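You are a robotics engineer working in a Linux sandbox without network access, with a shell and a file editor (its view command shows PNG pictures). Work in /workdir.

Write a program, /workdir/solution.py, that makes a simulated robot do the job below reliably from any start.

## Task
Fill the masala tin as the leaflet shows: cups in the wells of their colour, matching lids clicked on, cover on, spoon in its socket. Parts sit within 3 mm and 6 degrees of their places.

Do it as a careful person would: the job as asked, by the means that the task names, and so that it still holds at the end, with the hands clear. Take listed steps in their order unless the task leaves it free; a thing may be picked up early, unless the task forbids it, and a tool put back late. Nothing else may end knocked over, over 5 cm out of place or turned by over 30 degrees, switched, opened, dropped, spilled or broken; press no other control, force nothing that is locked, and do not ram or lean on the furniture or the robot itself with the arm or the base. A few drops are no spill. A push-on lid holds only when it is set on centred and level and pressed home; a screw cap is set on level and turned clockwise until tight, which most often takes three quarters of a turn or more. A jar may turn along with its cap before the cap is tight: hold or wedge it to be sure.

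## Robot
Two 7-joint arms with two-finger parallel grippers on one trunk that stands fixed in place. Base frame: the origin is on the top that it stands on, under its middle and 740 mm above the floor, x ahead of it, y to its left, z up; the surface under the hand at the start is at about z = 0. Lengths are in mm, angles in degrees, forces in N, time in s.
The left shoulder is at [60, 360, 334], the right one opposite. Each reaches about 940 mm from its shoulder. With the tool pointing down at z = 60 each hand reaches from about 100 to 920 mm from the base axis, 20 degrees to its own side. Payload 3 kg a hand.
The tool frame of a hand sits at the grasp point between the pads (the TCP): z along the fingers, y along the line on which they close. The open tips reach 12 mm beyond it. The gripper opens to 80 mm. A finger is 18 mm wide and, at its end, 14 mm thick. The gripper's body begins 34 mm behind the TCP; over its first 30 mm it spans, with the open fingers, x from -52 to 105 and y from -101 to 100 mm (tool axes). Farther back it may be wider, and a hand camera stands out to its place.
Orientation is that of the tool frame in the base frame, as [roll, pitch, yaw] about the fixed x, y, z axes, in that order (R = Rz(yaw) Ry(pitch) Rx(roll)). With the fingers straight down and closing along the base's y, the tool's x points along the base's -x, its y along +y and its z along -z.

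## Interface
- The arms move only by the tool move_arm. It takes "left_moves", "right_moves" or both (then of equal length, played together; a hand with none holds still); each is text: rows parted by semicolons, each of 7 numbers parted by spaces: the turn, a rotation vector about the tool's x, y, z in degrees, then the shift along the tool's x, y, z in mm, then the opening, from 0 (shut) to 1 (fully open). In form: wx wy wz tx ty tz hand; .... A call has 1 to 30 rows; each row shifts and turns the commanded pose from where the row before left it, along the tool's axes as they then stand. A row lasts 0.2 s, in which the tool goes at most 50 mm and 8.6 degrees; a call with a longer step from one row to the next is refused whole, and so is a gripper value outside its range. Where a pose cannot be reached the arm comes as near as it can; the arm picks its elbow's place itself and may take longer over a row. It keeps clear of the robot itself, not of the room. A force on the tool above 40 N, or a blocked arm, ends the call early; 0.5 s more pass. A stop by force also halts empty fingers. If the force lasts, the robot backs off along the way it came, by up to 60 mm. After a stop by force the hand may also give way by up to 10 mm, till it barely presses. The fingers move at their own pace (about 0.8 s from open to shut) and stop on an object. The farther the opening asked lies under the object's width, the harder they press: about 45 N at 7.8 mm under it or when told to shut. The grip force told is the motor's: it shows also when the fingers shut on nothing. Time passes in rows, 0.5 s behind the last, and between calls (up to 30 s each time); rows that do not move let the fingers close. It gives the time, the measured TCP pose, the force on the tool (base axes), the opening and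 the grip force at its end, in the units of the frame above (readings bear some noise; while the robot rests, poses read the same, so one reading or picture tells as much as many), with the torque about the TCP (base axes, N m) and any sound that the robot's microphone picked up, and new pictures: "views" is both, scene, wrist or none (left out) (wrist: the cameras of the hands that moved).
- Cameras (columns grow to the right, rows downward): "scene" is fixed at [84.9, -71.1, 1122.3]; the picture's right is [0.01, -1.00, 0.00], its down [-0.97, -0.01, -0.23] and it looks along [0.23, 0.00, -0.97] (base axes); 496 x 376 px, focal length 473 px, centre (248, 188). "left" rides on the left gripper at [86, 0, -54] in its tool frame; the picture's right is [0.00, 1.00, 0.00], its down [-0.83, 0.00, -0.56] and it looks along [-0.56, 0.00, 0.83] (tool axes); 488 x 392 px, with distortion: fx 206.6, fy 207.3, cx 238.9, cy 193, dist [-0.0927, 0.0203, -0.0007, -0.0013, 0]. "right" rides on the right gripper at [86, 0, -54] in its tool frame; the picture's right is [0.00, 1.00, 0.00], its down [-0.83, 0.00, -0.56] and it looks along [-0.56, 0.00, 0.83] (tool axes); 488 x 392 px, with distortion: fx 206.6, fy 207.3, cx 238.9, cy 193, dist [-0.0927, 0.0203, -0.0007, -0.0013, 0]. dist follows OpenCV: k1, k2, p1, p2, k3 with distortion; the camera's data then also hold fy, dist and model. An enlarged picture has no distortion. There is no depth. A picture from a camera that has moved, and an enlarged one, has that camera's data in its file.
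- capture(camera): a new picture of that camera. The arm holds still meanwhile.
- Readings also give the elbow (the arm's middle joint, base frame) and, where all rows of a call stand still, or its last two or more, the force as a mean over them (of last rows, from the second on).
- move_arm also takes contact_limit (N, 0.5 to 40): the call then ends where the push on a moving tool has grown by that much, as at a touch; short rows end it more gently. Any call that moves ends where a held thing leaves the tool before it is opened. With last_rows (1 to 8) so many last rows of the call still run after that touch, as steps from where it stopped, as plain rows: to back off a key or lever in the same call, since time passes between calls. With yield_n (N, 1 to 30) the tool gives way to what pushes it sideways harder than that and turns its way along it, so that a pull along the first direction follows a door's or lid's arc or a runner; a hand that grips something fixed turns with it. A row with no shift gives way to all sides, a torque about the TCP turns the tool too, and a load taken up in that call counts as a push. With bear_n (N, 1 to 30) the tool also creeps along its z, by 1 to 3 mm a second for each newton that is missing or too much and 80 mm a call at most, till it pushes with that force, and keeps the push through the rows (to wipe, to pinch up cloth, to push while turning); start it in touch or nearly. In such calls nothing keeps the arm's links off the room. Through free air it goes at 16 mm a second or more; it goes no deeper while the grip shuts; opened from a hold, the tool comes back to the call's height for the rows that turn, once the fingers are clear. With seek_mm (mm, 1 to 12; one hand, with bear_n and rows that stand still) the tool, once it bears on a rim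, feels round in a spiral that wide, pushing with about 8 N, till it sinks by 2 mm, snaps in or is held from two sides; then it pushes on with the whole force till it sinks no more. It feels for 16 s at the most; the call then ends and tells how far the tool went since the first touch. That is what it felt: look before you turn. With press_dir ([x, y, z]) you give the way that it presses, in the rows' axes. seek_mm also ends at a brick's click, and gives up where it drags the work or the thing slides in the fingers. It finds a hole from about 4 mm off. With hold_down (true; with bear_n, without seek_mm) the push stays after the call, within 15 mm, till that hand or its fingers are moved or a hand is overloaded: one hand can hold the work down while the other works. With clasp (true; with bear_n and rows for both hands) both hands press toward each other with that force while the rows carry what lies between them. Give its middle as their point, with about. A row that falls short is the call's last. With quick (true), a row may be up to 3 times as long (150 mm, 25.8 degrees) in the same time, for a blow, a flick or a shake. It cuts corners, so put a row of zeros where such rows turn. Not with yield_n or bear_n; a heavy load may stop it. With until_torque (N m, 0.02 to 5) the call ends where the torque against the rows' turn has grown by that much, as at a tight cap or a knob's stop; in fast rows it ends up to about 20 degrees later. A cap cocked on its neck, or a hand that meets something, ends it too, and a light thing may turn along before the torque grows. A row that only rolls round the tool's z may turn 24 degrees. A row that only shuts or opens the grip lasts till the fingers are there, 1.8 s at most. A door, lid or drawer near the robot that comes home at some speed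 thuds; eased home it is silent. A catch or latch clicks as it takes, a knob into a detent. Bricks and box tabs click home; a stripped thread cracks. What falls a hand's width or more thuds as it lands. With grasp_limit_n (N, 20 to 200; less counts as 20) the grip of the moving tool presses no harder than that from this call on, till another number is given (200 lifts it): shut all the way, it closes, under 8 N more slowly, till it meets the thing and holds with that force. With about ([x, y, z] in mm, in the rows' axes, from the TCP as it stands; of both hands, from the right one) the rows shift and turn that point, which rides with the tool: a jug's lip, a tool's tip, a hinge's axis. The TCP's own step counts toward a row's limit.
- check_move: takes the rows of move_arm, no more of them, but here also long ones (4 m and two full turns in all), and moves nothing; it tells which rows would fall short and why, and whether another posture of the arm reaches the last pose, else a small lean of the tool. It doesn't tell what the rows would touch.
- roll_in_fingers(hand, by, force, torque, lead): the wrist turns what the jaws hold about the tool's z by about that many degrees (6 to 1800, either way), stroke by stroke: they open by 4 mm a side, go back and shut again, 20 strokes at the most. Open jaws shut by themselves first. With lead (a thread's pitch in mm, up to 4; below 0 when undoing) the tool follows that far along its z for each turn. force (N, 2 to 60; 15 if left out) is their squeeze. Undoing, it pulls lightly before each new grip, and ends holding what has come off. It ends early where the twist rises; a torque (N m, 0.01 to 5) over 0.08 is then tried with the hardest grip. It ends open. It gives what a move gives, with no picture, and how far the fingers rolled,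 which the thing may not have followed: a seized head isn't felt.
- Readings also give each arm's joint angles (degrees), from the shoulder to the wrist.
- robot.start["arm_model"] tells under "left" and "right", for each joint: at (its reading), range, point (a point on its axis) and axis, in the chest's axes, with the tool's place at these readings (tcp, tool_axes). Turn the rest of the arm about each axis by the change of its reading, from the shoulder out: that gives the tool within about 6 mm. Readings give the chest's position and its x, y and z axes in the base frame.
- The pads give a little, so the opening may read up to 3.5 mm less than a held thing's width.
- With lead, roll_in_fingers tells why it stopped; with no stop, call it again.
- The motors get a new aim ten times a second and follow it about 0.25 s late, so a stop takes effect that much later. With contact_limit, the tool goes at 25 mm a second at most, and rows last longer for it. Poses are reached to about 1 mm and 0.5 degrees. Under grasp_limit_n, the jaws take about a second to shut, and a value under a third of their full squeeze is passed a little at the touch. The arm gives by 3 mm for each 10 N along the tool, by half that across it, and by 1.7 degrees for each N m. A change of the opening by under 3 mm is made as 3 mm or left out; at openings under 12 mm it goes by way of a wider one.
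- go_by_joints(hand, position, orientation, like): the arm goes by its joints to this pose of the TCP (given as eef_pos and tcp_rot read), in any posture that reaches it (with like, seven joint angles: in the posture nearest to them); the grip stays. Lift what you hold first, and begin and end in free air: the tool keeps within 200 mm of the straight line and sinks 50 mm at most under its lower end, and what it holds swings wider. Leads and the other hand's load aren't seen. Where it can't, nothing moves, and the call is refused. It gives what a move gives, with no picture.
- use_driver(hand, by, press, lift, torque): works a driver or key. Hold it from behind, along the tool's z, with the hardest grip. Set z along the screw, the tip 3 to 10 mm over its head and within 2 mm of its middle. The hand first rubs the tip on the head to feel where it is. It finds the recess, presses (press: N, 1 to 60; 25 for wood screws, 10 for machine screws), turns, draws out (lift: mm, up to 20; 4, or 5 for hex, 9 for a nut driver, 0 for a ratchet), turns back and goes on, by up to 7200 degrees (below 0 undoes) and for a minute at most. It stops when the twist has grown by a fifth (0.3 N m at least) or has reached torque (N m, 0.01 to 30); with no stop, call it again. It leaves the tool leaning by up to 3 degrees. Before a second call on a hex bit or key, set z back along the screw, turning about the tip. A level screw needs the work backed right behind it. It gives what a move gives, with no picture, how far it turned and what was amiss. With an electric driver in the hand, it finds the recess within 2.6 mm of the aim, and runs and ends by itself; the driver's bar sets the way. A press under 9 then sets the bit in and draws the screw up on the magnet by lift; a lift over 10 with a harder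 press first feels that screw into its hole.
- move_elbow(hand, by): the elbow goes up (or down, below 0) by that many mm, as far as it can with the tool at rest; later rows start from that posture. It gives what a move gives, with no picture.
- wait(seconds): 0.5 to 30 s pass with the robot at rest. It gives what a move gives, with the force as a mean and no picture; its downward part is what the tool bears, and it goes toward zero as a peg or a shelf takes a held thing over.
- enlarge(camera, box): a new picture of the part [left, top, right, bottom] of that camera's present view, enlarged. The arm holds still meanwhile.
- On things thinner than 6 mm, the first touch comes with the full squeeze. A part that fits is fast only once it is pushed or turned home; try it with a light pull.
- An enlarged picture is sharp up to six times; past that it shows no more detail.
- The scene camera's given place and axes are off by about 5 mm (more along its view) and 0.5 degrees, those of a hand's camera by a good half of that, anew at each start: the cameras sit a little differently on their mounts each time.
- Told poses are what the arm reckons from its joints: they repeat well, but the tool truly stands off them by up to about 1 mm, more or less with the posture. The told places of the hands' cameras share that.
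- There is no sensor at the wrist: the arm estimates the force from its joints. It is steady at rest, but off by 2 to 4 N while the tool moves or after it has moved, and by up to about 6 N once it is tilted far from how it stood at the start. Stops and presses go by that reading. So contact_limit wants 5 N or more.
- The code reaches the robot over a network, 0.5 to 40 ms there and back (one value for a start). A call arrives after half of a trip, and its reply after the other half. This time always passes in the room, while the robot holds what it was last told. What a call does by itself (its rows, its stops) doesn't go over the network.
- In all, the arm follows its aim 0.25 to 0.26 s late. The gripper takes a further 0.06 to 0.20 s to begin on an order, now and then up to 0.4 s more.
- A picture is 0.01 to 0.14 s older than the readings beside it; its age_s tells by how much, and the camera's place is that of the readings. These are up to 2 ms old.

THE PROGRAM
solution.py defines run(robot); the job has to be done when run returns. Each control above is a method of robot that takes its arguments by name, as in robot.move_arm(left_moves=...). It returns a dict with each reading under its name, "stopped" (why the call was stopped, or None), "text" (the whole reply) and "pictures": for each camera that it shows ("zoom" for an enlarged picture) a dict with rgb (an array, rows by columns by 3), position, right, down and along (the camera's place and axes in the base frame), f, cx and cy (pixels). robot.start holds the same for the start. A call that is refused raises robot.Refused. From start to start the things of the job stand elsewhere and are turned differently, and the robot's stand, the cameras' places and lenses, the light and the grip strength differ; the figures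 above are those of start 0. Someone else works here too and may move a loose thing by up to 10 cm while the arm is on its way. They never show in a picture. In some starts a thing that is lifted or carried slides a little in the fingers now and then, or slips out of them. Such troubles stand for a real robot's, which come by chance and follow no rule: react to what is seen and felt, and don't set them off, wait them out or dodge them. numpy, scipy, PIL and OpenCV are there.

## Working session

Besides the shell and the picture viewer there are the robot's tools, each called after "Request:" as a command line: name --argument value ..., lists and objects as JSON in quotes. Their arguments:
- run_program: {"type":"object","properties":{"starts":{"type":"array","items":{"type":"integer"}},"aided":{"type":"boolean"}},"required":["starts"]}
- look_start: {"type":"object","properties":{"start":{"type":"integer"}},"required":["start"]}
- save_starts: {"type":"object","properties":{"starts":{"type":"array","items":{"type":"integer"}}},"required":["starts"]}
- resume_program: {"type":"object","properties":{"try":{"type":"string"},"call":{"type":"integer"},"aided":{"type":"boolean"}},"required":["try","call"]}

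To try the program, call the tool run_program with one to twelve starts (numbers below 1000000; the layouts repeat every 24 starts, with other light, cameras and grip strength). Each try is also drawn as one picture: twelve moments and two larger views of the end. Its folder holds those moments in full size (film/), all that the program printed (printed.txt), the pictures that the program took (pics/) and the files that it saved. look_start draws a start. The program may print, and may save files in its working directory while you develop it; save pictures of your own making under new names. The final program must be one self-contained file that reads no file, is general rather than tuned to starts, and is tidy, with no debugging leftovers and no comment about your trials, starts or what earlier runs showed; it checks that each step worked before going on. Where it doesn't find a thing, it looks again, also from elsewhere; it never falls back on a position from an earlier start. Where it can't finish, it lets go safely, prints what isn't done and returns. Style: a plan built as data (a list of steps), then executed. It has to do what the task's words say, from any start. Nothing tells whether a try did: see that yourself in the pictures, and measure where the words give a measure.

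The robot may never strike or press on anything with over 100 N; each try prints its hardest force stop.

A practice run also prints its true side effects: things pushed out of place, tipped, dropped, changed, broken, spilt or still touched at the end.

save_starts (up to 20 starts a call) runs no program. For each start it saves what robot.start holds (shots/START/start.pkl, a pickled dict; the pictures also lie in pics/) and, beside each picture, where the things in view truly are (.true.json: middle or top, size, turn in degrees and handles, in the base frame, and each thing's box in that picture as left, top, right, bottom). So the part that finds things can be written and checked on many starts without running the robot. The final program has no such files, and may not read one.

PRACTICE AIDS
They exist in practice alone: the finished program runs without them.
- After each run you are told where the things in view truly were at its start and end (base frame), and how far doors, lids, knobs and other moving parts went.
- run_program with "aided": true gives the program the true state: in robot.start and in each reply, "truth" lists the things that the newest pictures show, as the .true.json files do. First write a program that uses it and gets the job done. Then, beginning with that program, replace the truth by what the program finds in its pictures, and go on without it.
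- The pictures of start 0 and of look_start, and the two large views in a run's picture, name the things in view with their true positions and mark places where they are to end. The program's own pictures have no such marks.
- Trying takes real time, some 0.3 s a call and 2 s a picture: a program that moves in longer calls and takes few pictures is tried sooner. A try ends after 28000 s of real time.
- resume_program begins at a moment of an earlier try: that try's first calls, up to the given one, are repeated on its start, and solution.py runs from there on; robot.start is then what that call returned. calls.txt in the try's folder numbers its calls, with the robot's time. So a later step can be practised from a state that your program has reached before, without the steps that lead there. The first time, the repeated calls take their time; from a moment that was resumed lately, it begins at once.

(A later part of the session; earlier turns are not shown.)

```bash
cd /workdir; wc -l src/*.py; cat src/00_head.py src/10_kin.py src/20_bench.py
```

```text
  110 src/00_head.py
  223 src/10_kin.py
  171 src/20_bench.py
  157 src/30_arm.py
  247 src/40_plan.py
  297 src/50_view.py
  106 src/55_chart.py
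  220 src/60_eyes.py
  335 src/70_job.py
 1866 total
"""Fill the masala tin as its leaflet shows: cups, lids, cover, spoon.

The job is the list PLAN at the end of this file.  Each step finds its part with
the hand cameras, plans a clear way for one arm, moves the part and then checks
the result; a step that failed is tried again from what the cameras show then.

Lengths are in mm, angles in degrees.  A pose is (x, y, z, heading, pitch): the
heading is the way the hand's camera looks, and a positive pitch leans the hand
away from its camera's side, so that the camera rises.
"""
from contextlib import contextmanager
from copy import copy, deepcopy
from dataclasses import dataclass, replace
from itertools import product

import cv2
import numpy as np
from scipy.ndimage import maximum_filter
from scipy.optimize import linear_sum_assignment
from scipy.spatial.transform import Rotation

# ------------------------------------------------------------------ the parts

CUP_RADIUS, CUP_LIP, CUP_HEIGHT = 24.5, 23.2, 42.0
LID_RADIUS, LID_PLUG, LID_TOP, LID_KNOB, LID_HEIGHT = 25.2, 6.0, 10.0, 7.0, 24.0
LID_SEAT = 40.0                      # underside of a lid that is home on a cup in the tin
TIN_RADIUS, TIN_LEDGE = 114.0, 16.0
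RIM_RADIUS, RIM_BORE, RIM_TOP = 108.0, 105.0, 30.0
WELL_RING, WELL_RADIUS, WELL_TOP, WELL_FLOOR, LABEL_RADIUS = 69.0, 25.5, 14.0, 4.0, 23.2
SOCKET_ARM, SOCKET_RADIUS, SOCKET_BORE, SOCKET_TOP, SOCKET_FLOOR = 132.0, 10.5, 6.75, 36.0, 4.0
COVER_RADIUS, COVER_WINDOW, COVER_TOP, COVER_KNOB, COVER_HEIGHT = 112.5, 95.5, 60.0, 15.0, 86.0
HANDLE_END, BOWL_MIDDLE, BOWL_END = -40.0, 50.0, 65.0           # along the spoon, from the middle of its handle
HANDLE_RADIUS, BOWL_LENGTH, BOWL_WIDTH, BOWL_RIM = 6.0, 31.0, 23.0, 2.5
TAPER = (HANDLE_END, 2.0, 35.0), (HANDLE_RADIUS, HANDLE_RADIUS, 4.3)
LEAFLET_LEAN, LEAFLET_HEIGHT = 0.58, 270.0      # it recedes by LEAN for each mm of height
LEAFLET_WIDTH = 420.0
TABLE_BESIDE, WALL_BESIDE, WALL_BEHIND = 560.0, 920.0, 270.0      # safe room from the middle of the leaflet's foot

# Tones (see View) of each spice's paint seen from above, of that paint on a cup's wall, and of the spice itself.
PAINTS = {
    "masala": ((0.42, 0.66, 0.86), (0.09, 0.27, 0.44), (0.10, -0.24, -0.69)),          # white
    "fennel": ((-0.45, 0.23, 0.02), (-0.85, -0.30, -0.62), (-0.11, 0.14, -0.09)),      # green
    "chilli": ((0.30, -0.45, -0.30), (-0.21, -0.90, -0.92), (0.05, -0.69, -0.74)),     # red
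    "turmeric": ((0.52, 0.63, -0.17), (0.04, 0.06, -0.88), (0.40, 0.36, -0.90)),       # yellow
    "coriander": ((-0.45, 0.05, 0.75), (-0.94, -0.54, 0.07), (-0.04, 0.02, -0.16)),    # blue
    "cumin": ((-0.66, -0.45, -0.25), (-0.97, -0.92, -0.82), (-0.41, -0.35, -0.45)),    # black
    "mustard": ((-0.13, -0.18, 0.59), (-0.56, -0.71, -0.01), (-0.79, -0.78, -0.65)),   # purple
}
WOOD = (0.15, 0.08, -0.03)

SIDES = ("left", "right")
FULL_OPENING, LOOSE = 80.0, 9.0      # the fingers let go by opening LOOSE wider than a thing


class Trouble(Exception):
    """A step went otherwise than planned; it may be tried again."""


class Refusal(Trouble):
    """The robot refused a call, and nothing moved."""


def unit(angle):
    """Level unit vector(s) at this bearing."""
    angle = np.radians(angle)
    return np.stack([np.cos(angle), np.sin(angle)], -1)


def bearing(vector):
    return np.degrees(np.arctan2(vector[..., 1], vector[..., 0]))


def wrap(angle):
    return (np.asarray(angle) + 180.0) % 360.0 - 180.0


def length(vector):
    return np.linalg.norm(vector, axis=-1)


def at_height(xy, z):
    xy = np.asarray(xy, float)
    return np.concatenate([xy, np.broadcast_to(z, xy.shape[:-1])[..., None]], -1)


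def ring(radius, z, count):
    """Points round a level circle about the origin."""
    return at_height(radius * unit(np.arange(count) * 360.0 / count), z)


WELLS = np.vstack([(0, 0), WELL_RING * unit(np.arange(30, 360, 60))])      # in the tin's axes, with its socket along x


def raised(pose, height):
    return pose + np.multiply.outer(height, [0, 0, 1, 0, 0])


def tool_axes(pose):
    """Rotation matrices (the tool's axes as columns) of poses."""
    heading, pitch = np.radians(pose[..., 3]), np.radians(pose[..., 4])
    ch, sh, cp, sp = np.cos(heading), np.sin(heading), np.cos(pitch), np.sin(pitch)
    return np.stack([np.stack([-ch * cp, -sh * cp, sp], -1),
                     np.stack([-sh, ch, 0 * ch], -1),
                     np.stack([-ch * sp, -sh * sp, -cp], -1)], -1)


def pose_of(position, axes):
    return np.r_[position, bearing(axes[:2, 1]) - 90, np.degrees(np.arctan2(axes[2, 0], -axes[2, 2]))]


# ------------------------------------------------------ arm model and clearance

BODY_MARGIN, THING_MARGIN, JOINT_MARGIN = 22.0, 2.0, 3.0
FREE_HEIGHT = 104.0                  # a TCP this high passes over all that stands on the table
SHOULDER_ROOM = 208.0                # the robot keeps a wrist this far from the other arm's shoulder
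AMPLE = 25.0                         # more slack than this is no better

# Spheres (x, y, z, radius) that wrap the gripper's body and camera, in tool axes.
PALM = np.array([(0, y, -52, 19) for y in np.linspace(-85, 85, 9)]
                + [(0, y, -78, 25) for y in np.linspace(-77, 77, 5)]
                + [(0, y, -117, 24) for y in (-72, 78)]
                + [(-37, 0, -60, 22), (52, 0, -73, 11), (88, 0, -55, 21)], float)
# The post between the arms: its foot and bracket, then its leaning pole.
POST_FOOT = np.array([(*xy, z, 22) for xy in 34 * unit(np.arange(0, 360, 30)) for z in (5, 28)] + [(0, 0, 60, 32)]
                     + [(x, y, 99, 15) for x in range(-90, 51, 20) for y in (-13, 13)], float)
POST_POLE = np.array([(-8 - 0.2 * z, 0, z, 24) for z in range(60, 900, 35)], float)
# Styles of posture, as joint angles for a hand straight ahead: elbow up or swivelled, then elbow out or wrist turned in.
PLAIN_STYLES = [(-swivel, 10, swivel, 125, 0, 45, 0) for swivel in (0, -35, 35)]
ODD_STYLES = [np.array(style) * (side, 1, side, 1, side, 1, side) for side in (1, -1)
              for style in ((-60, 75, 65, 160, -80, 100, 60), (-50, 60, 50, 110, -80, 40, 0), (-20, 20, 0, 155, 135, -8, -135))]


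def hand_spheres(opening):
    fingers = [(x, side * (opening / 2 + y), z, radius) for side in (-1, 1)
               for x, y, z, radius in ((-3, 7, 5, 7), (3, 7, 5, 7), (0, 9, -7, 10), (0, 15, -24, 13))]
    return np.vstack([PALM, fingers])


def sphere_gap(these, those):
    """Least gap between two sets of spheres, for each case of the batch."""
    a, b = these[..., :3], those[..., :3]
    squared = (a * a).sum(-1)[..., :, None] + (b * b).sum(-1)[..., None, :] - 2 * a @ np.swapaxes(b, -1, -2)
    return (np.sqrt(np.maximum(squared, 0)) - these[..., :, None, 3] - those[..., None, :, 3]).min((-1, -2))


@dataclass
class Leaflet:
    """The standing leaflet, by the middle of its foot edge, that edge's bearing and half its width."""
    foot: np.ndarray
    along: float
    half: float

    def gap(self, spheres):
        offset = spheres[..., :2] - self.foot
        z = spheres[..., 2]
        before = (LEAFLET_LEAN * z - offset @ unit(self.along - 90)) / np.hypot(1, LEAFLET_LEAN)
        beside = np.abs(offset @ unit(self.along)) - self.half
        apart = np.stack([before, beside, z - LEAFLET_HEIGHT], -1)
        return length(np.maximum(apart, 0)) + np.minimum(apart.max(-1), 0) - spheres[..., 3]


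@dataclass
class Room:
    """What a moving arm has to keep clear of."""
    robot: np.ndarray                # spheres of the other arm and the pole
    shoulder: np.ndarray             # the other arm's shoulder
    columns: np.ndarray              # upright tubes on the table: x, y, bore, radius, top
    leaflet: Leaflet
    margin: float = BODY_MARGIN      # to keep from the robot itself

    def gap(self, spheres):
        """Least gap from the spheres to the things in the room, for each case of the batch."""
        offset = spheres[..., :2] - self.leaflet.foot
        walls = np.minimum(WALL_BEHIND - offset[..., 0], WALL_BESIDE - np.abs(offset[..., 1])) - spheres[..., 3]
        gaps = [walls.min(-1), self.leaflet.gap(spheres).min(-1), sphere_gap(spheres, POST_FOOT)]
        if len(self.columns):
            x, y, bore, radius, top = self.columns.T
            away = np.hypot(spheres[..., 0, None] - x, spheres[..., 1, None] - y)
            beside = np.maximum(np.maximum(away - radius, bore - away), 0)
            above = np.maximum(spheres[..., 2, None] - top, 0)
            gaps.append((np.hypot(beside, above) - spheres[..., 3, None]).min((-1, -2)))
        return np.min(gaps, 0)


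class Chain:
    """One arm's kinematics and shape, for batches of joint angles."""

    def __init__(self, model, chest):
        self.at, self.limits = np.array(model["at"]), np.array(model["range"])
        self.points = np.array(model["point"]) + chest
        self.axes = np.array(model["axis"])
        self.axes /= length(self.axes)[:, None]
        self.cross = np.cross(np.eye(3), self.axes[:, None])
        self.tool = np.eye(4)
        self.tool[:3, :3] = Rotation.from_matrix(np.array(model["tool_axes"]).T).as_matrix()
        self.tool[:3, 3] = np.array(model["tcp"]) + chest
        self.base = self.points[0, :2]
        self.sense = np.sign(self.axes[0, 2])

        shoulder, _, upper, elbow, wrist, _, flange = self.points
        up = -self.tool[:3, 2]
        fore = self.axes[4] * np.sign(self.axes[4] @ (elbow - wrist))
        parts = {
            "base": [(-1, at_height(self.base, z), r) for z, r in ((30, 82), (85, 81), (140, 75), (200, 70), (260, 72))]
                    + [(-1, at_height(self.base + (x, y), 5), 52) for x in (-105, -50) for y in (-45, 45)]
                    + [(0, shoulder + s * self.axes[1], 68) for s in (-58, 0, 58)],
            "upper": [(2, shoulder + t * (upper - shoulder), 62) for t in (0.3, 0.55, 0.8)],
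            "elbow": [(3, elbow + s * self.axes[3], 64) for s in (-50, 50)] + [(4, wrist + d * fore, 60) for d in (310, 240)],
            "wrist": [(4, wrist + d * fore + s * self.axes[5], r) for d, s, r in ((160, 60, 42), (80, 75, 38), (0, 70, 50))]
                     + [(5, wrist, 55)] + [(5, flange + d * up, 46) for d in (160, 100, 40)],
        }
        flat = [(name, *sphere) for name, spheres in parts.items() for sphere in spheres]
        self.part = np.array([name for name, *_ in flat])
        self.link = np.array([link for _, link, _, _ in flat])
        self.centres = np.array([np.r_[centre, 1] for _, _, centre, _ in flat])
        self.radii = np.array([radius for *_, radius in flat], float)

    def links(self, joints):
        """Each link's displacement from the model's posture, then the fixed base's."""
        angle = np.radians(joints - self.at)[..., None, None]
        turn = np.eye(3) + np.sin(angle) * self.cross + (1 - np.cos(angle)) * (self.cross @ self.cross)
        moves = np.tile(np.eye(4), (len(joints), 8, 1, 1))
        moves[:, :7, :3, :3] = turn
        moves[:, :7, :3, 3] = self.points - (turn @ self.points[..., None])[..., 0]
        for i in range(1, 7):
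            moves[:, i] = moves[:, i - 1] @ moves[:, i]
        return moves

    def forward(self, joints):
        return self.links(joints)[:, 6] @ self.tool

    def solve(self, joints, poses, rounds):
        """Least joint motion toward the poses; also tells where they were reached."""
        wanted = tool_axes(poses)
        for i in range(rounds + 1):
            moves = self.links(joints)[:, :7]
            tool = moves[:, 6] @ self.tool
            shift = (poses[:, :3] - tool[:, :3, 3]) / 300
            turn = np.cross(tool[:, :3, :3], wanted, axis=1).sum(-1) / 2
            error = np.hstack([shift, turn])
            if i == rounds or np.abs(error).max() < 1e-3:
                break
            axes = (moves[..., :3, :3] @ self.axes[..., None])[..., 0]
            points = (moves[..., :3, :3] @ self.points[..., None])[..., 0] + moves[..., :3, 3]
            rates = np.concatenate([np.cross(axes, tool[:, None, :3, 3] - points) / 300, axes], -1)
            weights = np.linalg.solve(np.swapaxes(rates, 1, 2) @ rates + 1e-3 * np.eye(6), error[..., None])
            step = np.degrees(rates @ weights)[..., 0]
            step *= np.minimum(1, 25 / (np.abs(step).max(1, keepdims=True) + 1e-9))
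            joints = np.clip(joints + step, *self.limits.T)
        facing = (tool[:, :3, :3] * wanted).sum((1, 2)) > 2
        return joints, facing & (length(error) < 0.012)

    def postures(self, poses, styles):
        """Postures in these styles that reach the poses, and which pose each is for."""
        which = np.repeat(np.arange(len(poses)), len(styles))
        swing, middle = bearing(poses[which, :2] - self.base), self.limits[6].mean()
        seeds = np.tile(np.array(styles, float), (len(poses), 1))
        seeds[:, 0] += self.sense * swing
        seeds[:, 6] = wrap(seeds[:, 6] + self.sense * (swing - poses[which, 3]) - middle) + middle
        joints, reached = self.solve(np.clip(seeds, *self.limits.T), poses[which], 25)
        return joints[reached], which[reached]

    def spheres(self, joints, opening, load=None):
        """Spheres of the arm's links, and of the hand with what it holds."""
        moves = self.links(joints)
        arm = (moves[:, self.link] @ self.centres[..., None])[..., 0]
        arm[..., 3] = self.radii
        local = hand_spheres(opening)
        local = np.broadcast_to(local, (len(joints), *local.shape))
        if load is not None:
            local = np.concatenate([local, np.broadcast_to(load, (len(joints), *load.shape[-2:]))], 1)
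        tool = moves[:, 6] @ self.tool
        centres = local[..., :3] @ np.swapaxes(tool[:, :3, :3], 1, 2) + tool[:, None, :3, 3]
        return arm, np.concatenate([centres, local[..., 3:]], -1)

    def slack(self, joints, room, opening, load=None):
        """How much room these postures leave, in mm or the like; below zero they won't do."""
        arm, hand = self.spheres(joints, opening, load)
        own, bare = arm[:, np.isin(self.part, ("base", "upper"))], hand[:, :len(hand_spheres(opening))]
        outer = np.concatenate([arm[:, self.part == "wrist"], bare], 1)
        limbs = arm[:, self.part != "base"]
        palm = hand[:, :len(PALM)]
        body = np.minimum(sphere_gap(outer, own), sphere_gap(np.concatenate([limbs, bare], 1), room.robot))
        body = np.minimum(body, sphere_gap(palm, arm[:, self.part == "elbow"]))
        body = np.minimum(body, length(arm[:, self.link == 5][:, 0, :3] - room.shoulder) - SHOULDER_ROOM)
        things = np.minimum(room.gap(hand), room.gap(limbs) - 15)
        things = np.minimum(things, (palm[..., 2] - palm[..., 3]).min(1))
        things = np.minimum(things, (limbs[..., 2] - limbs[..., 3]).min(1) - 15)
        if load is not None:
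            held = hand[:, bare.shape[1]:]
            things = np.minimum(things, np.minimum(sphere_gap(held, own), sphere_gap(held, room.robot)) + 8)
        ends = np.minimum(joints - self.limits[:, 0], self.limits[:, 1] - joints).min(1)
        ends = np.minimum(ends, joints[:, 3] - 35)
        return np.min([body - room.margin, 2.5 * (things - THING_MARGIN), 2.5 * (ends - JOINT_MARGIN)], 0).clip(None, AMPLE)

    def sweep(self, joints, ways, room, opening, load=None):
        """Follow a batch of ways (rows of poses) from these postures: the last postures and the least slack."""
        joints = np.array(np.broadcast_to(joints, (len(ways), 7)))
        least = np.full(len(ways), AMPLE)
        if load is not None:
            load = np.broadcast_to(load, (len(ways), *load.shape[-2:]))
        for leg in range(1, ways.shape[1]):
            start, change = ways[:, leg - 1], ways[:, leg] - ways[:, leg - 1]
            steps = int(max(length(change[:, :3]).max() / 30, length(change[:, 3:]).max() / 12)) + 1
            for share in np.arange(1, steps + 1) / steps:
                live = np.flatnonzero(least > -AMPLE)
                if len(live):
                    joints[live], reached = self.solve(joints[live], (start + share * change)[live], 4)
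                    slack = self.slack(joints[live], room, opening, None if load is None else load[live])
                    least[live] = np.minimum(least[live], np.where(reached, slack, -np.inf))
        return joints, least

    def swing(self, starts, ends, room, opening):
        """Least slack of moves by the joints; the tool also has to stay above all that stands on the table."""
        starts, ends = np.broadcast_arrays(np.atleast_2d(starts), np.atleast_2d(ends))
        floor = np.minimum(self.forward(starts)[:, 2, 3], FREE_HEIGHT) - 12
        least = np.full(len(starts), AMPLE)
        for share in np.linspace(0, 1, int(np.abs(ends - starts).max() / 6) + 3)[1:]:
            live = np.flatnonzero(least > -AMPLE)
            if len(live):
                joints = (starts + share * (ends - starts))[live]
                aloft = 2.5 * (self.forward(joints)[:, 2, 3] - floor[live])
                least[live] = np.min([least[live], self.slack(joints, room, opening), aloft], 0)
        return least

    def is_direct(self, start, end):
        """Moved by the joints, the tool stays near the straight line and hardly sinks."""
        tool = self.forward(np.linspace(start, end, 25))[:, :3, 3]
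        offset, line = tool - tool[0], tool[-1] - tool[0]
        along = np.clip(offset @ line / (line @ line + 1e-9), 0, 1)
        return length(offset - np.outer(along, line)).max() < 170 and tool[:, 2].min() > tool[[0, -1], 2].min() - 35


# ------------------------------------------------------------ what lies where

@dataclass(frozen=True)
class Kind:
    """How a kind of thing stands in the way, and how it is handled."""
    columns: tuple                   # upright tubes: distance along its heading, bore, radius, top
    grip: tuple = ()                 # where the TCP takes it, in its own axes
    width: float = 0.0               # what the fingers read on it
    opening: float = 0.0             # the opening that goes round it
    heights: tuple = ()              # heights to carry it at, the lowest first
    entry: float = 0.0               # how far it sinks into its seat
    zoom: float = 2.0                # how much a close look at it is enlarged

    @property
    def top(self):
        return self.columns[0][3]


KINDS = {
    "tin": Kind(((0, RIM_BORE, TIN_RADIUS, RIM_TOP), (0, 0, RIM_BORE, WELL_TOP), (SOCKET_ARM, 0, SOCKET_RADIUS, SOCKET_TOP))),
    "cup": Kind(((0, 0, CUP_RADIUS, CUP_HEIGHT),), (0, 0, 32), 49.1, 59, (66, 104), 10, 3),
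    "lid": Kind(((0, 0, LID_RADIUS, LID_TOP), (0, 0, LID_KNOB, LID_HEIGHT)), (0, 0, 24), 13.2, 36, (76, 104), 7, 3),
    "cover": Kind(((0, 0, COVER_RADIUS, COVER_TOP), (0, 0, COVER_KNOB, COVER_HEIGHT)), (0, 0, 77), 28.8, 56, (86, 110), 15, 1.5),
    "spoon": Kind(tuple((a, 0, 8, 6) for a in range(-35, 35, 13)) + ((50, 0, 16, 8),), (0, 0, 8), 11.5, 46, (70, 100, 140), 32),
}


def thing_axes(place):
    """A thing's place is given like a pose, with its z axis up at no pitch."""
    return tool_axes(place) * (-1, 1, -1)


@dataclass(eq=False)
class Thing:
    kind: str
    spice: str = ""
    place: np.ndarray = None         # middle of its underside (the spoon's: of its handle); None if not known
    home: bool = False               # it sits where it belongs, and moves with the tin
    lost: bool = True                # it has to be looked for before its place can be trusted

    @property
    def name(self):
        return f"{self.spice} {self.kind}".strip()

    @property
    def middle(self):
        return self.place[:3] + thing_axes(self.place) @ KINDS[self.kind].grip

    def facing(self, headings):
        """The places that it counts as having when taken at these headings; of a slant, the part along each is kept."""
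        places = turned(self.place, headings)
        places[:, 4] *= unit(places[:, 3] - self.place[3])[:, 0]
        places[:, :3] = self.middle - thing_axes(places) @ KINDS[self.kind].grip
        return places

    def columns(self):
        axes = thing_axes(self.place)
        return [(*(self.place[:2] + axes[:2] @ (along, 0, top / 2)), bore, radius,
                 self.place[2] + axes[2] @ (along, 0, top) + radius * abs(axes[2, 0]))
                for along, bore, radius, top in KINDS[self.kind].columns]

    def tubes(self):
        """Its columns as far as they hide other things (x, y, bore, radius, bottom, top); the cover's top is glass."""
        return [(x, y, COVER_WINDOW if radius == COVER_RADIUS else bore, radius, self.place[2], top)
                for x, y, bore, radius, top in self.columns()]

    def spheres(self):
        """Spheres round its outline, in its own axes."""
        if self.kind == "spoon":
            return np.array([(along, 0, 0, radius) for along, _, radius, _ in KINDS["spoon"].columns], float)
        _, _, radius, top = KINDS[self.kind].columns[0]
        centres = np.vstack([ring(radius - 6, z, 8 + int(radius / 4)) for z in {6, max(6, top - 6)}])
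        return np.column_stack([centres, np.full(len(centres), 7.0)])


@dataclass
class Hold:
    """Where the hand is on a thing: the TCP in the thing's axes, and the hand's turn and lean against it."""
    offset: np.ndarray
    turn: float = 0.0
    lean: float = 0.0

    @classmethod
    def between(cls, place, pose):
        return cls((pose[:3] - place[:3]) @ thing_axes(place), *(pose[3:] - place[3:]))

    def hand(self, places):
        """The hand's poses that bring the thing to these places."""
        return np.concatenate([places[..., :3] + thing_axes(places) @ self.offset,
                               places[..., 3:] + (self.turn, self.lean)], -1)

    def place(self, pose):
        """The thing's place with the hand at this pose."""
        place = pose - (0, 0, 0, self.turn, self.lean)
        place[:3] -= thing_axes(place) @ self.offset
        return place

    def load(self, thing):
        """The thing's spheres in tool axes."""
        spheres = thing.spheres()
        spheres[:, :3] = (spheres[:, :3] - self.offset) @ tool_axes(np.array([0, 0, 0, self.turn, self.lean]))
        return spheres


def turned(place, headings):
    """The place at each of these headings."""
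    places = np.tile(np.asarray(place, float), (len(headings), 1))
    places[:, 3] = headings
    return places


class Bench:
    """All that is known of the table."""

    def __init__(self):
        things = [Thing(kind) for kind in ("tin", "cover", "spoon")]
        things += [Thing(kind, spice) for kind in ("cup", "lid") for spice in PAINTS]
        self.things = {thing.name: thing for thing in things}
        self.tin = self.things["tin"]
        self.wells = {}              # the middle of each spice's well, in the tin's axes
        self.leaflet = Leaflet(np.array([570.0, 0.0]), 90.0, 2000.0)    # until it is seen: all across the far side

    def known(self, *without):
        return [thing for thing in self.things.values() if thing.place is not None and thing not in without]

    def trusted(self, *without):
        return [thing for thing in self.known(*without) if not (self.tin if thing.home else thing).lost]

    def lost(self):
        return [thing for thing in self.things.values() if thing.lost]

    def columns(self, *without):
        return np.array([column for thing in self.known(*without) for column in thing.columns()]).reshape(-1, 5)

    def tubes(self, *without):
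        return [tube for thing in self.trusted(*without) for tube in thing.tubes()]

    def home(self, thing):
        """The place where the thing belongs."""
        centre, heading = self.tin.place[:2], self.tin.place[3]
        if thing.kind == "spoon":
            return np.r_[centre + SOCKET_ARM * unit(heading), SOCKET_FLOOR - HANDLE_END, heading, -90]
        if thing.spice:
            centre = centre + thing_axes(self.tin.place)[:2, :2] @ self.wells[thing.spice]
        return np.r_[centre, {"cup": WELL_FLOOR, "lid": LID_SEAT, "cover": TIN_LEDGE}[thing.kind], heading, 0]

    def without(self, thing):
        bench = copy(self)
        bench.things = {name: other for name, other in self.things.items() if other is not thing}
        return bench

    def finished(self):
        """A bench on which only the spoon is still to be put away."""
        bench = Bench()
        bench.leaflet, bench.things["cover"].home = self.leaflet, True
        bench.put(bench.tin, self.tin.place)
        return bench

    def with_tin(self, place):
        bench = deepcopy(self)
        bench.put(bench.tin, place)
        return bench

    def put(self, thing, place):
        """Note a thing's place; what the tin holds goes with it."""
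        thing.place, thing.lost = place, False
        for part in self.things.values():
            if part.home:
                part.place = self.home(part)
```

```bash
cd /workdir; cat src/30_arm.py src/40_plan.py
```

```text
# -------------------------------------------------------------------- one arm

ROW_SHIFT, ROW_TURN, MOST_ROWS = 45.0, 7.5, 30


class Arm:
    """An arm's readings, the pose that it was last told, and its moves."""

    def __init__(self, robot, side):
        self.robot, self.side = robot, side
        self.chain = Chain(robot.start["arm_model"][side], np.array(robot.start["chest position"]))
        self.mount = np.zeros(3)     # how its camera truly sits against its told place
        self.opening = FULL_OPENING
        self.held = self.hold = self.held_width = None
        self.snapped = False
        self.way_out = None          # while the hand is down among the things: where it goes back to
        self.pose = np.zeros(5)
        self.read(robot.start)
        self.take_stock()

    def read(self, reply):
        self.joints = np.array(reply[f"{self.side}_joint angles"])
        self.width = reply[f"{self.side}_gripper_width"]
        self.force = np.array(reply[f"{self.side}_contact_force"])
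        self.axes = Rotation.from_euler("xyz", reply[f"{self.side}_tcp_rot"], degrees=True).as_matrix()
        self.measured = self.unwound(pose_of(reply[f"{self.side}_eef_pos"], self.axes))

    def take_stock(self):
        """After a stop the next rows begin where the arm stands."""
        self.pose, self.told_axes = self.measured.copy(), self.axes

    def call(self, control, **arguments):
        try:
            reply = getattr(self.robot, control)(**arguments)
        except self.robot.Refused as refusal:
            raise Refusal(f"the {self.side} arm refused: {refusal}") from refusal
        if f"{self.side}_eef_pos" in reply:
            self.read(reply)
        self.snapped |= "heard: snap" in reply["text"]
        return reply

    def unwound(self, poses):
        """The poses with whole turns added, so that the first has about the hand's heading."""
        return poses + (0, 0, 0, 360 * np.round((self.pose[3] - np.atleast_2d(poses)[0, 3]) / 360), 0)

    def rows(self, way, shift, turn):
        """Rows from the told pose through the poses of the way, with the pose after each."""
        askew = Rotation.from_matrix(tool_axes(self.pose).T @ self.told_axes).as_rotvec(degrees=True)
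        squaring = np.linspace(1, 0, int(length(askew) / turn + 0.9) + 1)
        poses = [self.pose] * len(squaring)
        for goal in way:
            change = goal - poses[-1]
            count = int(max(length(change[:3]) / shift, np.abs(change[3:]).sum() / turn)) + 1
            poses += list(poses[-1] + np.outer(np.arange(1, count + 1) / count, change))
        poses = np.array(poses)
        axes = tool_axes(poses)
        axes[:len(squaring)] = axes[0] @ Rotation.from_rotvec(np.outer(squaring, askew), degrees=True).as_matrix()
        turns = Rotation.from_matrix(np.swapaxes(axes[:-1], 1, 2) @ axes[1:]).as_rotvec(degrees=True)
        shifts = np.einsum("ni,nij->nj", np.diff(poses[:, :3], axis=0), axes[:-1])
        rows = np.column_stack([turns, shifts, np.full(len(turns), self.opening / FULL_OPENING)])
        return [" ".join(f"{value:.3f}" for value in row) for row in rows], poses[1:]

    def in_reach(self, way):
        rows, _ = self.rows(way, 400, 60)
        return "every row is in reach" in self.call("check_move", **{f"{self.side}_moves": ";".join(rows)})["text"]

    def slide(self, *way, shift=ROW_SHIFT, touch=None):
        """Go straight through these poses. With touch (N) it ends at a contact, and tells whether it did."""
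        rows, poses = self.rows(way, shift, ROW_TURN)
        options = {} if touch is None else {"contact_limit": touch}
        for first in range(0, len(rows), MOST_ROWS):
            start, self.pose = self.pose, poses[first:first + MOST_ROWS][-1]
            self.told_axes = tool_axes(self.pose)
            reply = self.call("move_arm", **{f"{self.side}_moves": ";".join(rows[first:first + MOST_ROWS])}, **options)
            short = "out of reach" in reply["text"] and length(self.measured - self.pose) > 4
            held_up = reply["stopped"] or (short and "out of reach")
            if "on the row's line" in reply["text"]:
                leg = self.pose - start
                self.pose = start + leg * ((self.measured - start)[:3] @ leg[:3]) / (leg[:3] @ leg[:3])
            elif held_up:
                self.take_stock()
            self.check_grip()
            if reply["stopped"] and touch is not None:
                return True
            if held_up:
                raise Trouble(f"the {self.side} arm was held up: {held_up}")
        return False

    def withdraw(self):
        if self.way_out is not None:
            self.slide(self.way_out, shift=20)
            self.way_out = None

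    def swing(self, goal):
        """Go to this posture by the joints, in as few calls as the robot takes; where it takes none, slide."""
        path = list(np.linspace(self.joints, goal, int(np.abs(goal - self.joints).max() / 12) + 2)[1:])
        while path:
            count = len(path)
            while count and not (self.chain.is_direct(self.joints, path[count - 1]) and self.go_by_joints(path[count - 1])):
                count = count * 2 // 3
            if not count:
                tool = self.chain.forward(path[0][None])[0]
                self.slide(self.unwound(pose_of(tool[:3, 3], tool[:3, :3])))
            del path[:count or 1]

    def go_by_joints(self, joints):
        tool = self.chain.forward(joints[None])[0]
        try:
            reply = self.call("go_by_joints", hand=self.side, position=tool[:3, 3].tolist(), like=joints.tolist(),
                              orientation=Rotation.from_matrix(tool[:3, :3]).as_euler("xyz", degrees=True).tolist())
        except Refusal:
            return False
        self.take_stock()
        if reply["stopped"] or length(self.measured[:3] - tool[:3, 3]) > 6:
            raise Trouble(f"the {self.side} arm was held up: {reply['stopped'] or 'out of reach'}")
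        return True

    def fingers(self, opening):
        if opening != self.opening:
            self.opening = opening
            self.call("move_arm", **{f"{self.side}_moves": f"0 0 0 0 0 0 {opening / FULL_OPENING:.3f}"})

    def grip(self, thing, place, width):
        """Shut the fingers on the thing at this place; tells whether they met something of its width."""
        opening = self.opening
        self.fingers(0)
        if abs(self.width - width) > 3:
            self.fingers(opening)
            return False
        self.held, self.hold, self.held_width, self.way_out = thing, Hold.between(place, self.measured), self.width, None
        self.hold.offset[1] = 0
        return True

    @property
    def slipped(self):
        return self.held is not None and abs(self.width - self.held_width) > 5

    def check_grip(self):
        if self.slipped:
            raise Trouble(f"the {self.held.name} slipped")

    def press(self, force, seek=None):
        """Push straight down, feeling round for the seat if seek (mm) is given, and ease off."""
        def bear(force, rows, **options):
            options[f"{self.side}_moves"] = ";".join([f"0 0 0 0 0 0 {self.opening / FULL_OPENING:.3f}"] * rows)
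            self.call("move_arm", bear_n=force, press_dir=(-self.told_axes[2]).tolist(), **options)

        if seek:
            bear(force, 2, seek_mm=seek)
        else:
            bear(force, 10)
        if self.force[2] > 6:
            bear(2, 4)
        self.take_stock()
        self.check_grip()


# ------------------------------------------------------------------- planning

HOVER, LAST_LOOK = 76.0, 30.0        # a hand looks at a thing from this far before taking it
PARK = np.array([340.0, 500.0, 600.0, 25.0, 0.0])
SHY = 10.0                           # the robot keeps its arms this much farther apart than from itself
MIRROR = {"left": np.array([1, 1, 1, 1, 1]), "right": np.array([1, -1, 1, -1, 1])}
ALL_ROUND = np.arange(0, 360, 15)
LEANS = (0, 15, -15, 30, -30, 45, 55)
SKEWS = np.array([0, 20, -20, 40, -40])      # taken this far askew, the spoon turns into line as the fingers shut
MEETING = np.array([450.0, -20.0, 200.0, 90.0, -45.0])      # where the spoon is held out to the left hand
BY_THE_BOWL = Hold(np.array([BOWL_MIDDLE, 0, 0]), 0, 90)


def backed(poses, distance, lowest=FREE_HEIGHT):
    """The poses drawn back along the fingers."""
    poses = poses - distance * np.concatenate([tool_axes(poses)[..., 2], np.zeros(poses.shape[:-1] + (2,))], -1)
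    return raised(poses, np.maximum(lowest - poses[..., 2], 0))


@dataclass
class Transfer:
    """One way to take a thing and bring it somewhere."""
    arm: Arm
    hold: Hold
    heading: float                   # the heading that the thing counts as having when it is taken
    posture: np.ndarray              # from which the hand looks at it and goes down to it
    way: np.ndarray                  # the hand's poses: lifted, on the way, over the goal, at the goal
    merit: float


class Planner:
    """Finds clear ways for one arm at a time, while the other is parked."""

    def __init__(self, arms, bench):
        self.arms, self.bench = arms, bench
        self.parked = {arm: arm.chain.postures((PARK * MIRROR[arm.side])[None], PLAIN_STYLES)[0][0] for arm in arms}
        stops = np.array([(x, y, 300, heading, 0) for x, y in ((380, -40), (400, 250), (400, 500), (290, 600))
                          for heading in range(0, 360, 60)], float)
        self.stops = {arm: arm.chain.postures(stops * MIRROR[arm.side], PLAIN_STYLES[:1])[0] for arm in arms}
        self.styles, self.margin = PLAIN_STYLES, BODY_MARGIN
        self.failed = []             # arms and grasp poses that came to nothing

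    def other(self, arm):
        return next(other for other in self.arms if other is not arm)

    def room(self, arm, *without, parked=True):
        other = self.other(arm)
        spheres = other.chain.spheres((self.parked[other] if parked else other.joints)[None], FULL_OPENING)
        robot = np.vstack([POST_POLE, np.hstack(spheres)[0] + (0, 0, 0, SHY)])
        return Room(robot, other.chain.points[1], self.bench.columns(*without, arm.held, other.held), self.bench.leaflet, self.margin)

    def route(self, arm, goal, margin):
        """Postures through which the empty hand gets to this one, by up to two stops, or None."""
        chain, stops = arm.chain, self.stops[arm]
        room = replace(self.room(arm, parked=False), margin=margin)
        needed = min(0, chain.slack(np.array([arm.joints, goal]), room, arm.opening).min() - 2)
        if chain.swing(arm.joints, goal, room, arm.opening)[0] > needed:
            return [goal]
        firsts = np.flatnonzero(chain.swing(arm.joints, stops, room, arm.opening) > needed)
        lasts = np.flatnonzero(chain.swing(goal, stops, room, arm.opening) > needed)
        pairs = sorted(product(firsts, lasts), key=lambda pair: np.abs(
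            np.diff([arm.joints, *stops[list(pair)], goal], axis=0)).max(1).sum() + 60 * (pair[0] != pair[1]))
        for first, last in pairs[:40]:
            if first == last or chain.swing(stops[first], stops[last], room, arm.opening)[0] > 0:
                return [stops[i] for i in dict.fromkeys((first, last))] + [goal]
        return None

    def is_clear(self, arm, way, thing, opening):
        """The hand can slide through these poses, by what is known now."""
        room = replace(self.room(arm, thing), margin=0)
        return arm.chain.sweep(arm.joints, np.array([[arm.pose, *way]]), room, opening)[1][0] > -5

    def outlook(self, arm, poses, parked=True):
        """The best clear posture at one of these poses, or None."""
        joints, which = arm.chain.postures(poses, PLAIN_STYLES)
        if not len(joints):
            return None
        slack = arm.chain.slack(joints, self.room(arm, parked=parked), FULL_OPENING)
        merit = np.where(slack > 0, np.minimum(slack, 12) - 0.5 * which - np.abs(joints[:, 2]) / 30, -np.inf)
        return joints[merit.argmax()] if slack.max() > 0 else None

    def grasps(self, arm, thing, hold, headings):
        """Clear ways down to the thing, the best first: headings, postures over it and at it, slack."""
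        poses = hold.hand(thing.facing(headings))
        fresh = [not any(arm is tried and length((pose - bad)[:3]) < 20 and abs(wrap(pose[3] - bad[3])) < 50
                         and abs(pose[4] - bad[4]) < 5 for tried, bad in self.failed) for pose in poses]
        poses, headings = poses[fresh], np.asarray(headings)[fresh]
        above, which = arm.chain.postures(backed(poses, HOVER), self.styles) if len(poses) else ([], [])
        if not len(which):
            return []
        room, opening = self.room(arm, thing), KINDS[thing.kind].opening
        at, slack = arm.chain.sweep(above, np.stack([backed(poses, HOVER), poses], 1)[which], room, opening)
        slack = np.minimum(slack, arm.chain.slack(above, room, opening))
        best = {which[i]: i for i in np.argsort(slack - np.abs(above[:, 2]) / 20) if slack[i] > 0}
        ease = np.abs(above[:, 6] - arm.chain.limits[6].mean()) / 25
        return [(headings[which[i]], above[i], at[i], slack[i]) for i in sorted(best.values(), key=lambda i: ease[i] - slack[i])]

    def carry(self, arm, thing, hold, joints, starts, goals):
        """For hands that hold the thing at the starts: the best way of each to one of the goals, and its merit."""
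        kind, chain = KINDS[thing.kind], arm.chain
        room, load = self.room(arm, thing), hold.load(thing)
        ends = hold.hand(goals)
        postures, which = chain.postures(ends, self.styles)
        good = np.unique(which[chain.slack(postures, room, kind.width + LOOSE) > 0]) if len(which) else []
        ways, merits = np.zeros((len(starts), 4, 5)), np.full(len(starts), -np.inf)
        if not len(good):
            return ways, merits
        # Each end at the heading that keeps the wrist within its turn, and for each start the least turns only.
        ends, goals = ends[good], goals[good]
        swing = bearing(ends[:, :2] - chain.base) - bearing(starts[:, None, :2] - chain.base)
        roll = (joints[:, 6, None] - chain.limits[6].mean()) * chain.sense
        turn = roll + wrap(swing) - wrap(roll + swing - (ends[:, 3] - starts[:, 3, None]))
        order = np.argsort(np.abs(turn), axis=1)
        order = order[:, np.unique(np.linspace(0, len(ends) - 1, 8).astype(int))]
        start, end = np.repeat(np.arange(len(starts)), order.shape[1]), order.ravel()
        last = ends[end]
        last[:, 3] = starts[start, 3] + turn[start, end]
        bottoms = np.array([hold.place(pose)[2] for pose in starts])
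        for rank, (height, bend) in enumerate(product(kind.heights, (None, 0.0, 0.6))):
            lifted = raised(starts[start], np.maximum(height - bottoms[start], 0))
            over = raised(last, np.maximum(height - goals[end, 2], 0))
            between = (lifted + over) / 2
            if bend is not None:
                between = lifted + bend * (over - lifted)
                between[:, 0] = np.maximum(between[:, 0], 370)
            way = np.stack([starts[start], lifted, between, over, last], 1)
            moved, rising = chain.sweep(joints[start], way[:, :2], room, kind.width)
            moved, passing = chain.sweep(moved, way[:, 1:4], room, kind.width, load)
            live = np.flatnonzero(np.minimum(rising, passing) > 0)
            if len(live):
                slack = chain.sweep(moved[live], way[live, 3:], room, kind.width + LOOSE)[1]
                slack = np.min([slack, rising[live], passing[live]], 0)
                for i, merit in zip(live, np.where(slack > 0, slack - np.abs(turn[start, end][live]) / 40 - rank, -np.inf)):
                    if merit > merits[start[i]]:
                        ways[start[i]], merits[start[i]] = way[i, 1:], merit
            if merits.max() > 8 - rank:
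                break
        return ways, merits

    def transfer(self, thing, holds, goals, arms=None):
        """The best way to bring the thing to one of the goals, or None; earlier holds are preferred."""
        turns = SKEWS if thing.kind == "spoon" else ALL_ROUND[np.abs(thing.place[4] * unit(ALL_ROUND)[:, 1]) < 10]
        nearest = sorted(arms or self.arms, key=lambda arm: length(thing.place[:2] - arm.chain.base))
        options = []
        for (rank, hold), arm in product(enumerate(holds), nearest):
            grasps = self.grasps(arm, thing, hold, thing.place[3] + turns)[:8]
            if grasps:
                heading, above, at, slack = map(np.array, zip(*grasps))
                ways, merits = self.carry(arm, thing, hold, at, hold.hand(thing.facing(heading)), goals)
                merits += 2 * np.minimum(slack, 15) - np.arange(len(slack)) / 2 - 3 * rank
                merits -= np.abs(heading - thing.place[3]) / 4 * (thing.kind == "spoon")
                options += [Transfer(arm, hold, heading[i], above[i], ways[i], merits[i])
                            for i in np.flatnonzero(np.isfinite(merits))]
            if any(option.merit > 33 - 3 * rank for option in options):
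                break
        return max(options, key=lambda option: option.merit, default=None)

    def homeward(self, thing):
        """The best way to bring the thing straight to where it belongs (the spoon: to the other hand), or None."""
        home, holds = self.bench.home(thing), [Hold(np.array(KINDS[thing.kind].grip, float))]
        if thing.kind != "spoon":
            return self.transfer(thing, holds, turned(home, home[3] + ALL_ROUND))
        options = [(-np.inf, None)]
        for taker in self.arms:
            meeting = MEETING * MIRROR[taker.side]
            transfer = self.transfer(thing, holds, meeting[None], [self.other(taker)])
            if transfer:
                pose = BY_THE_BOWL.hand(meeting)
                merit = self.carry(taker, thing, BY_THE_BOWL, self.outlook(taker, pose[None])[None], pose[None], home[None])[1][0]
                options.append((min(transfer.merit, 30 + merit), transfer))
        return max(options, key=lambda option: option[0])[1]

    def onward(self, arm, goals):
        """A way on which the hand brings what it holds to one of these places, or None."""
        for margin in (BODY_MARGIN, BODY_MARGIN - 12) if len(goals) else ():
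            with self.supposing(margin=margin):
                ways, merits = self.carry(arm, arm.held, arm.hold, arm.joints[None], arm.pose[None], goals)
            if np.isfinite(merits[0]):
                return ways[0]
        return None

    def resting_places(self, thing, serves=lambda place: True):
        """Places that serve, at a few free spots on the table near the thing, some within each arm's reach."""
        leaflet, others = self.bench.leaflet, self.bench.columns(thing)
        grid = np.array(list(product(range(200, 620, 30), range(-540, 541, 30)))) + (0, leaflet.foot[1])
        headings, free = ALL_ROUND[::3], np.inf
        for along, _, radius, _ in KINDS[thing.kind].columns:
            points = grid[:, None] + along * unit(headings)
            gaps = [(length(points[..., None, :] - others[:, :2]) - others[:, 3]).min(-1),
                    leaflet.gap(at_height(at_height(points, 0), 0)) - 30, TABLE_BESIDE - np.abs(points[..., 1] - leaflet.foot[1])]
            free = np.minimum(free, np.min(gaps, 0) - radius)
        reach = np.array([length(grid - arm.chain.base) for arm in self.arms])
        order = np.argsort(length(grid - thing.place[:2]) - 4 * np.minimum(free.max(1), 65))
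        found, tried = [], []
        for handy in (reach < 660) & (reach.min(0) > 330) & (free.max(1) > 24):
            enough, most = len(found) + 2, len(tried) + 9
            for i in order[handy[order]]:
                if len(found) < enough and len(tried) < most and all(length(grid[i] - other) > 70 for other in tried):
                    tried.append(grid[i])
                    places = turned(np.r_[grid[i], HANDLE_RADIUS * (thing.kind == "spoon"), 0, 0], headings[free[i] > 24])
                    places = list(filter(serves, places)) if thing.kind == "spoon" else list(places) * serves(places[0])
                    found += [places] if places else []
        return np.array(sum(found, [])).reshape(-1, 5)

    @contextmanager
    def supposing(self, **changes):
        """Plan with another bench, other styles or another margin for a while."""
        were = {name: getattr(self, name) for name in changes}
        vars(self).update(changes)
        try:
            yield
        finally:
            vars(self).update(were)

    def is_handy(self, thing):
        """It can be brought straight home from where it is, when its turn comes."""
        with self.supposing(bench=self.bench.finished() if thing.kind == "spoon" else self.bench):
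            transfer = self.homeward(thing)
        return bool(transfer and (thing.kind != "spoon" or transfer.merit > 35))

    def aside(self, thing):
        """The best way to bring a thing that is awkward to take to a place where it is not, or None."""
        with self.supposing(bench=self.bench.without(thing)):
            goals = self.resting_places(thing, lambda place: self.is_handy(replace(thing, place=place)))
        grip = np.array(KINDS[thing.kind].grip, float)
        if thing.kind == "spoon":
            holds = [Hold(grip + (0, 0, abs(lean) / 30), turn, lean) for lean in (0, 15, 30) for turn in (0, 180)]
        else:
            holds = [Hold(grip + (np.clip(lean / 5, -6, 6), 0, abs(lean) / 20), 0, lean) for lean in LEANS]
        for styles, margin in ((PLAIN_STYLES, BODY_MARGIN), (PLAIN_STYLES + ODD_STYLES, BODY_MARGIN - 10)):
            with self.supposing(styles=styles, margin=margin):
                transfer = self.transfer(thing, holds, goals) if len(goals) else None
            if transfer:
                return transfer
        return None

    def put_away(self, arm):
        """A way on which the hand brings what it holds to a free spot on the table; failing that, straight down."""
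        thing = arm.held
        thing.place = arm.hold.place(arm.measured)
        goals = self.resting_places(thing)
        if arm.hold.lean > 60:                      # a spoon that is held by its bowl goes down handle first
            goals += (0, 0, 15, 0, -30)
        way = self.onward(arm, goals)
        return np.array([arm.pose, raised(arm.pose, -thing.place[2])]) if way is None else way
```

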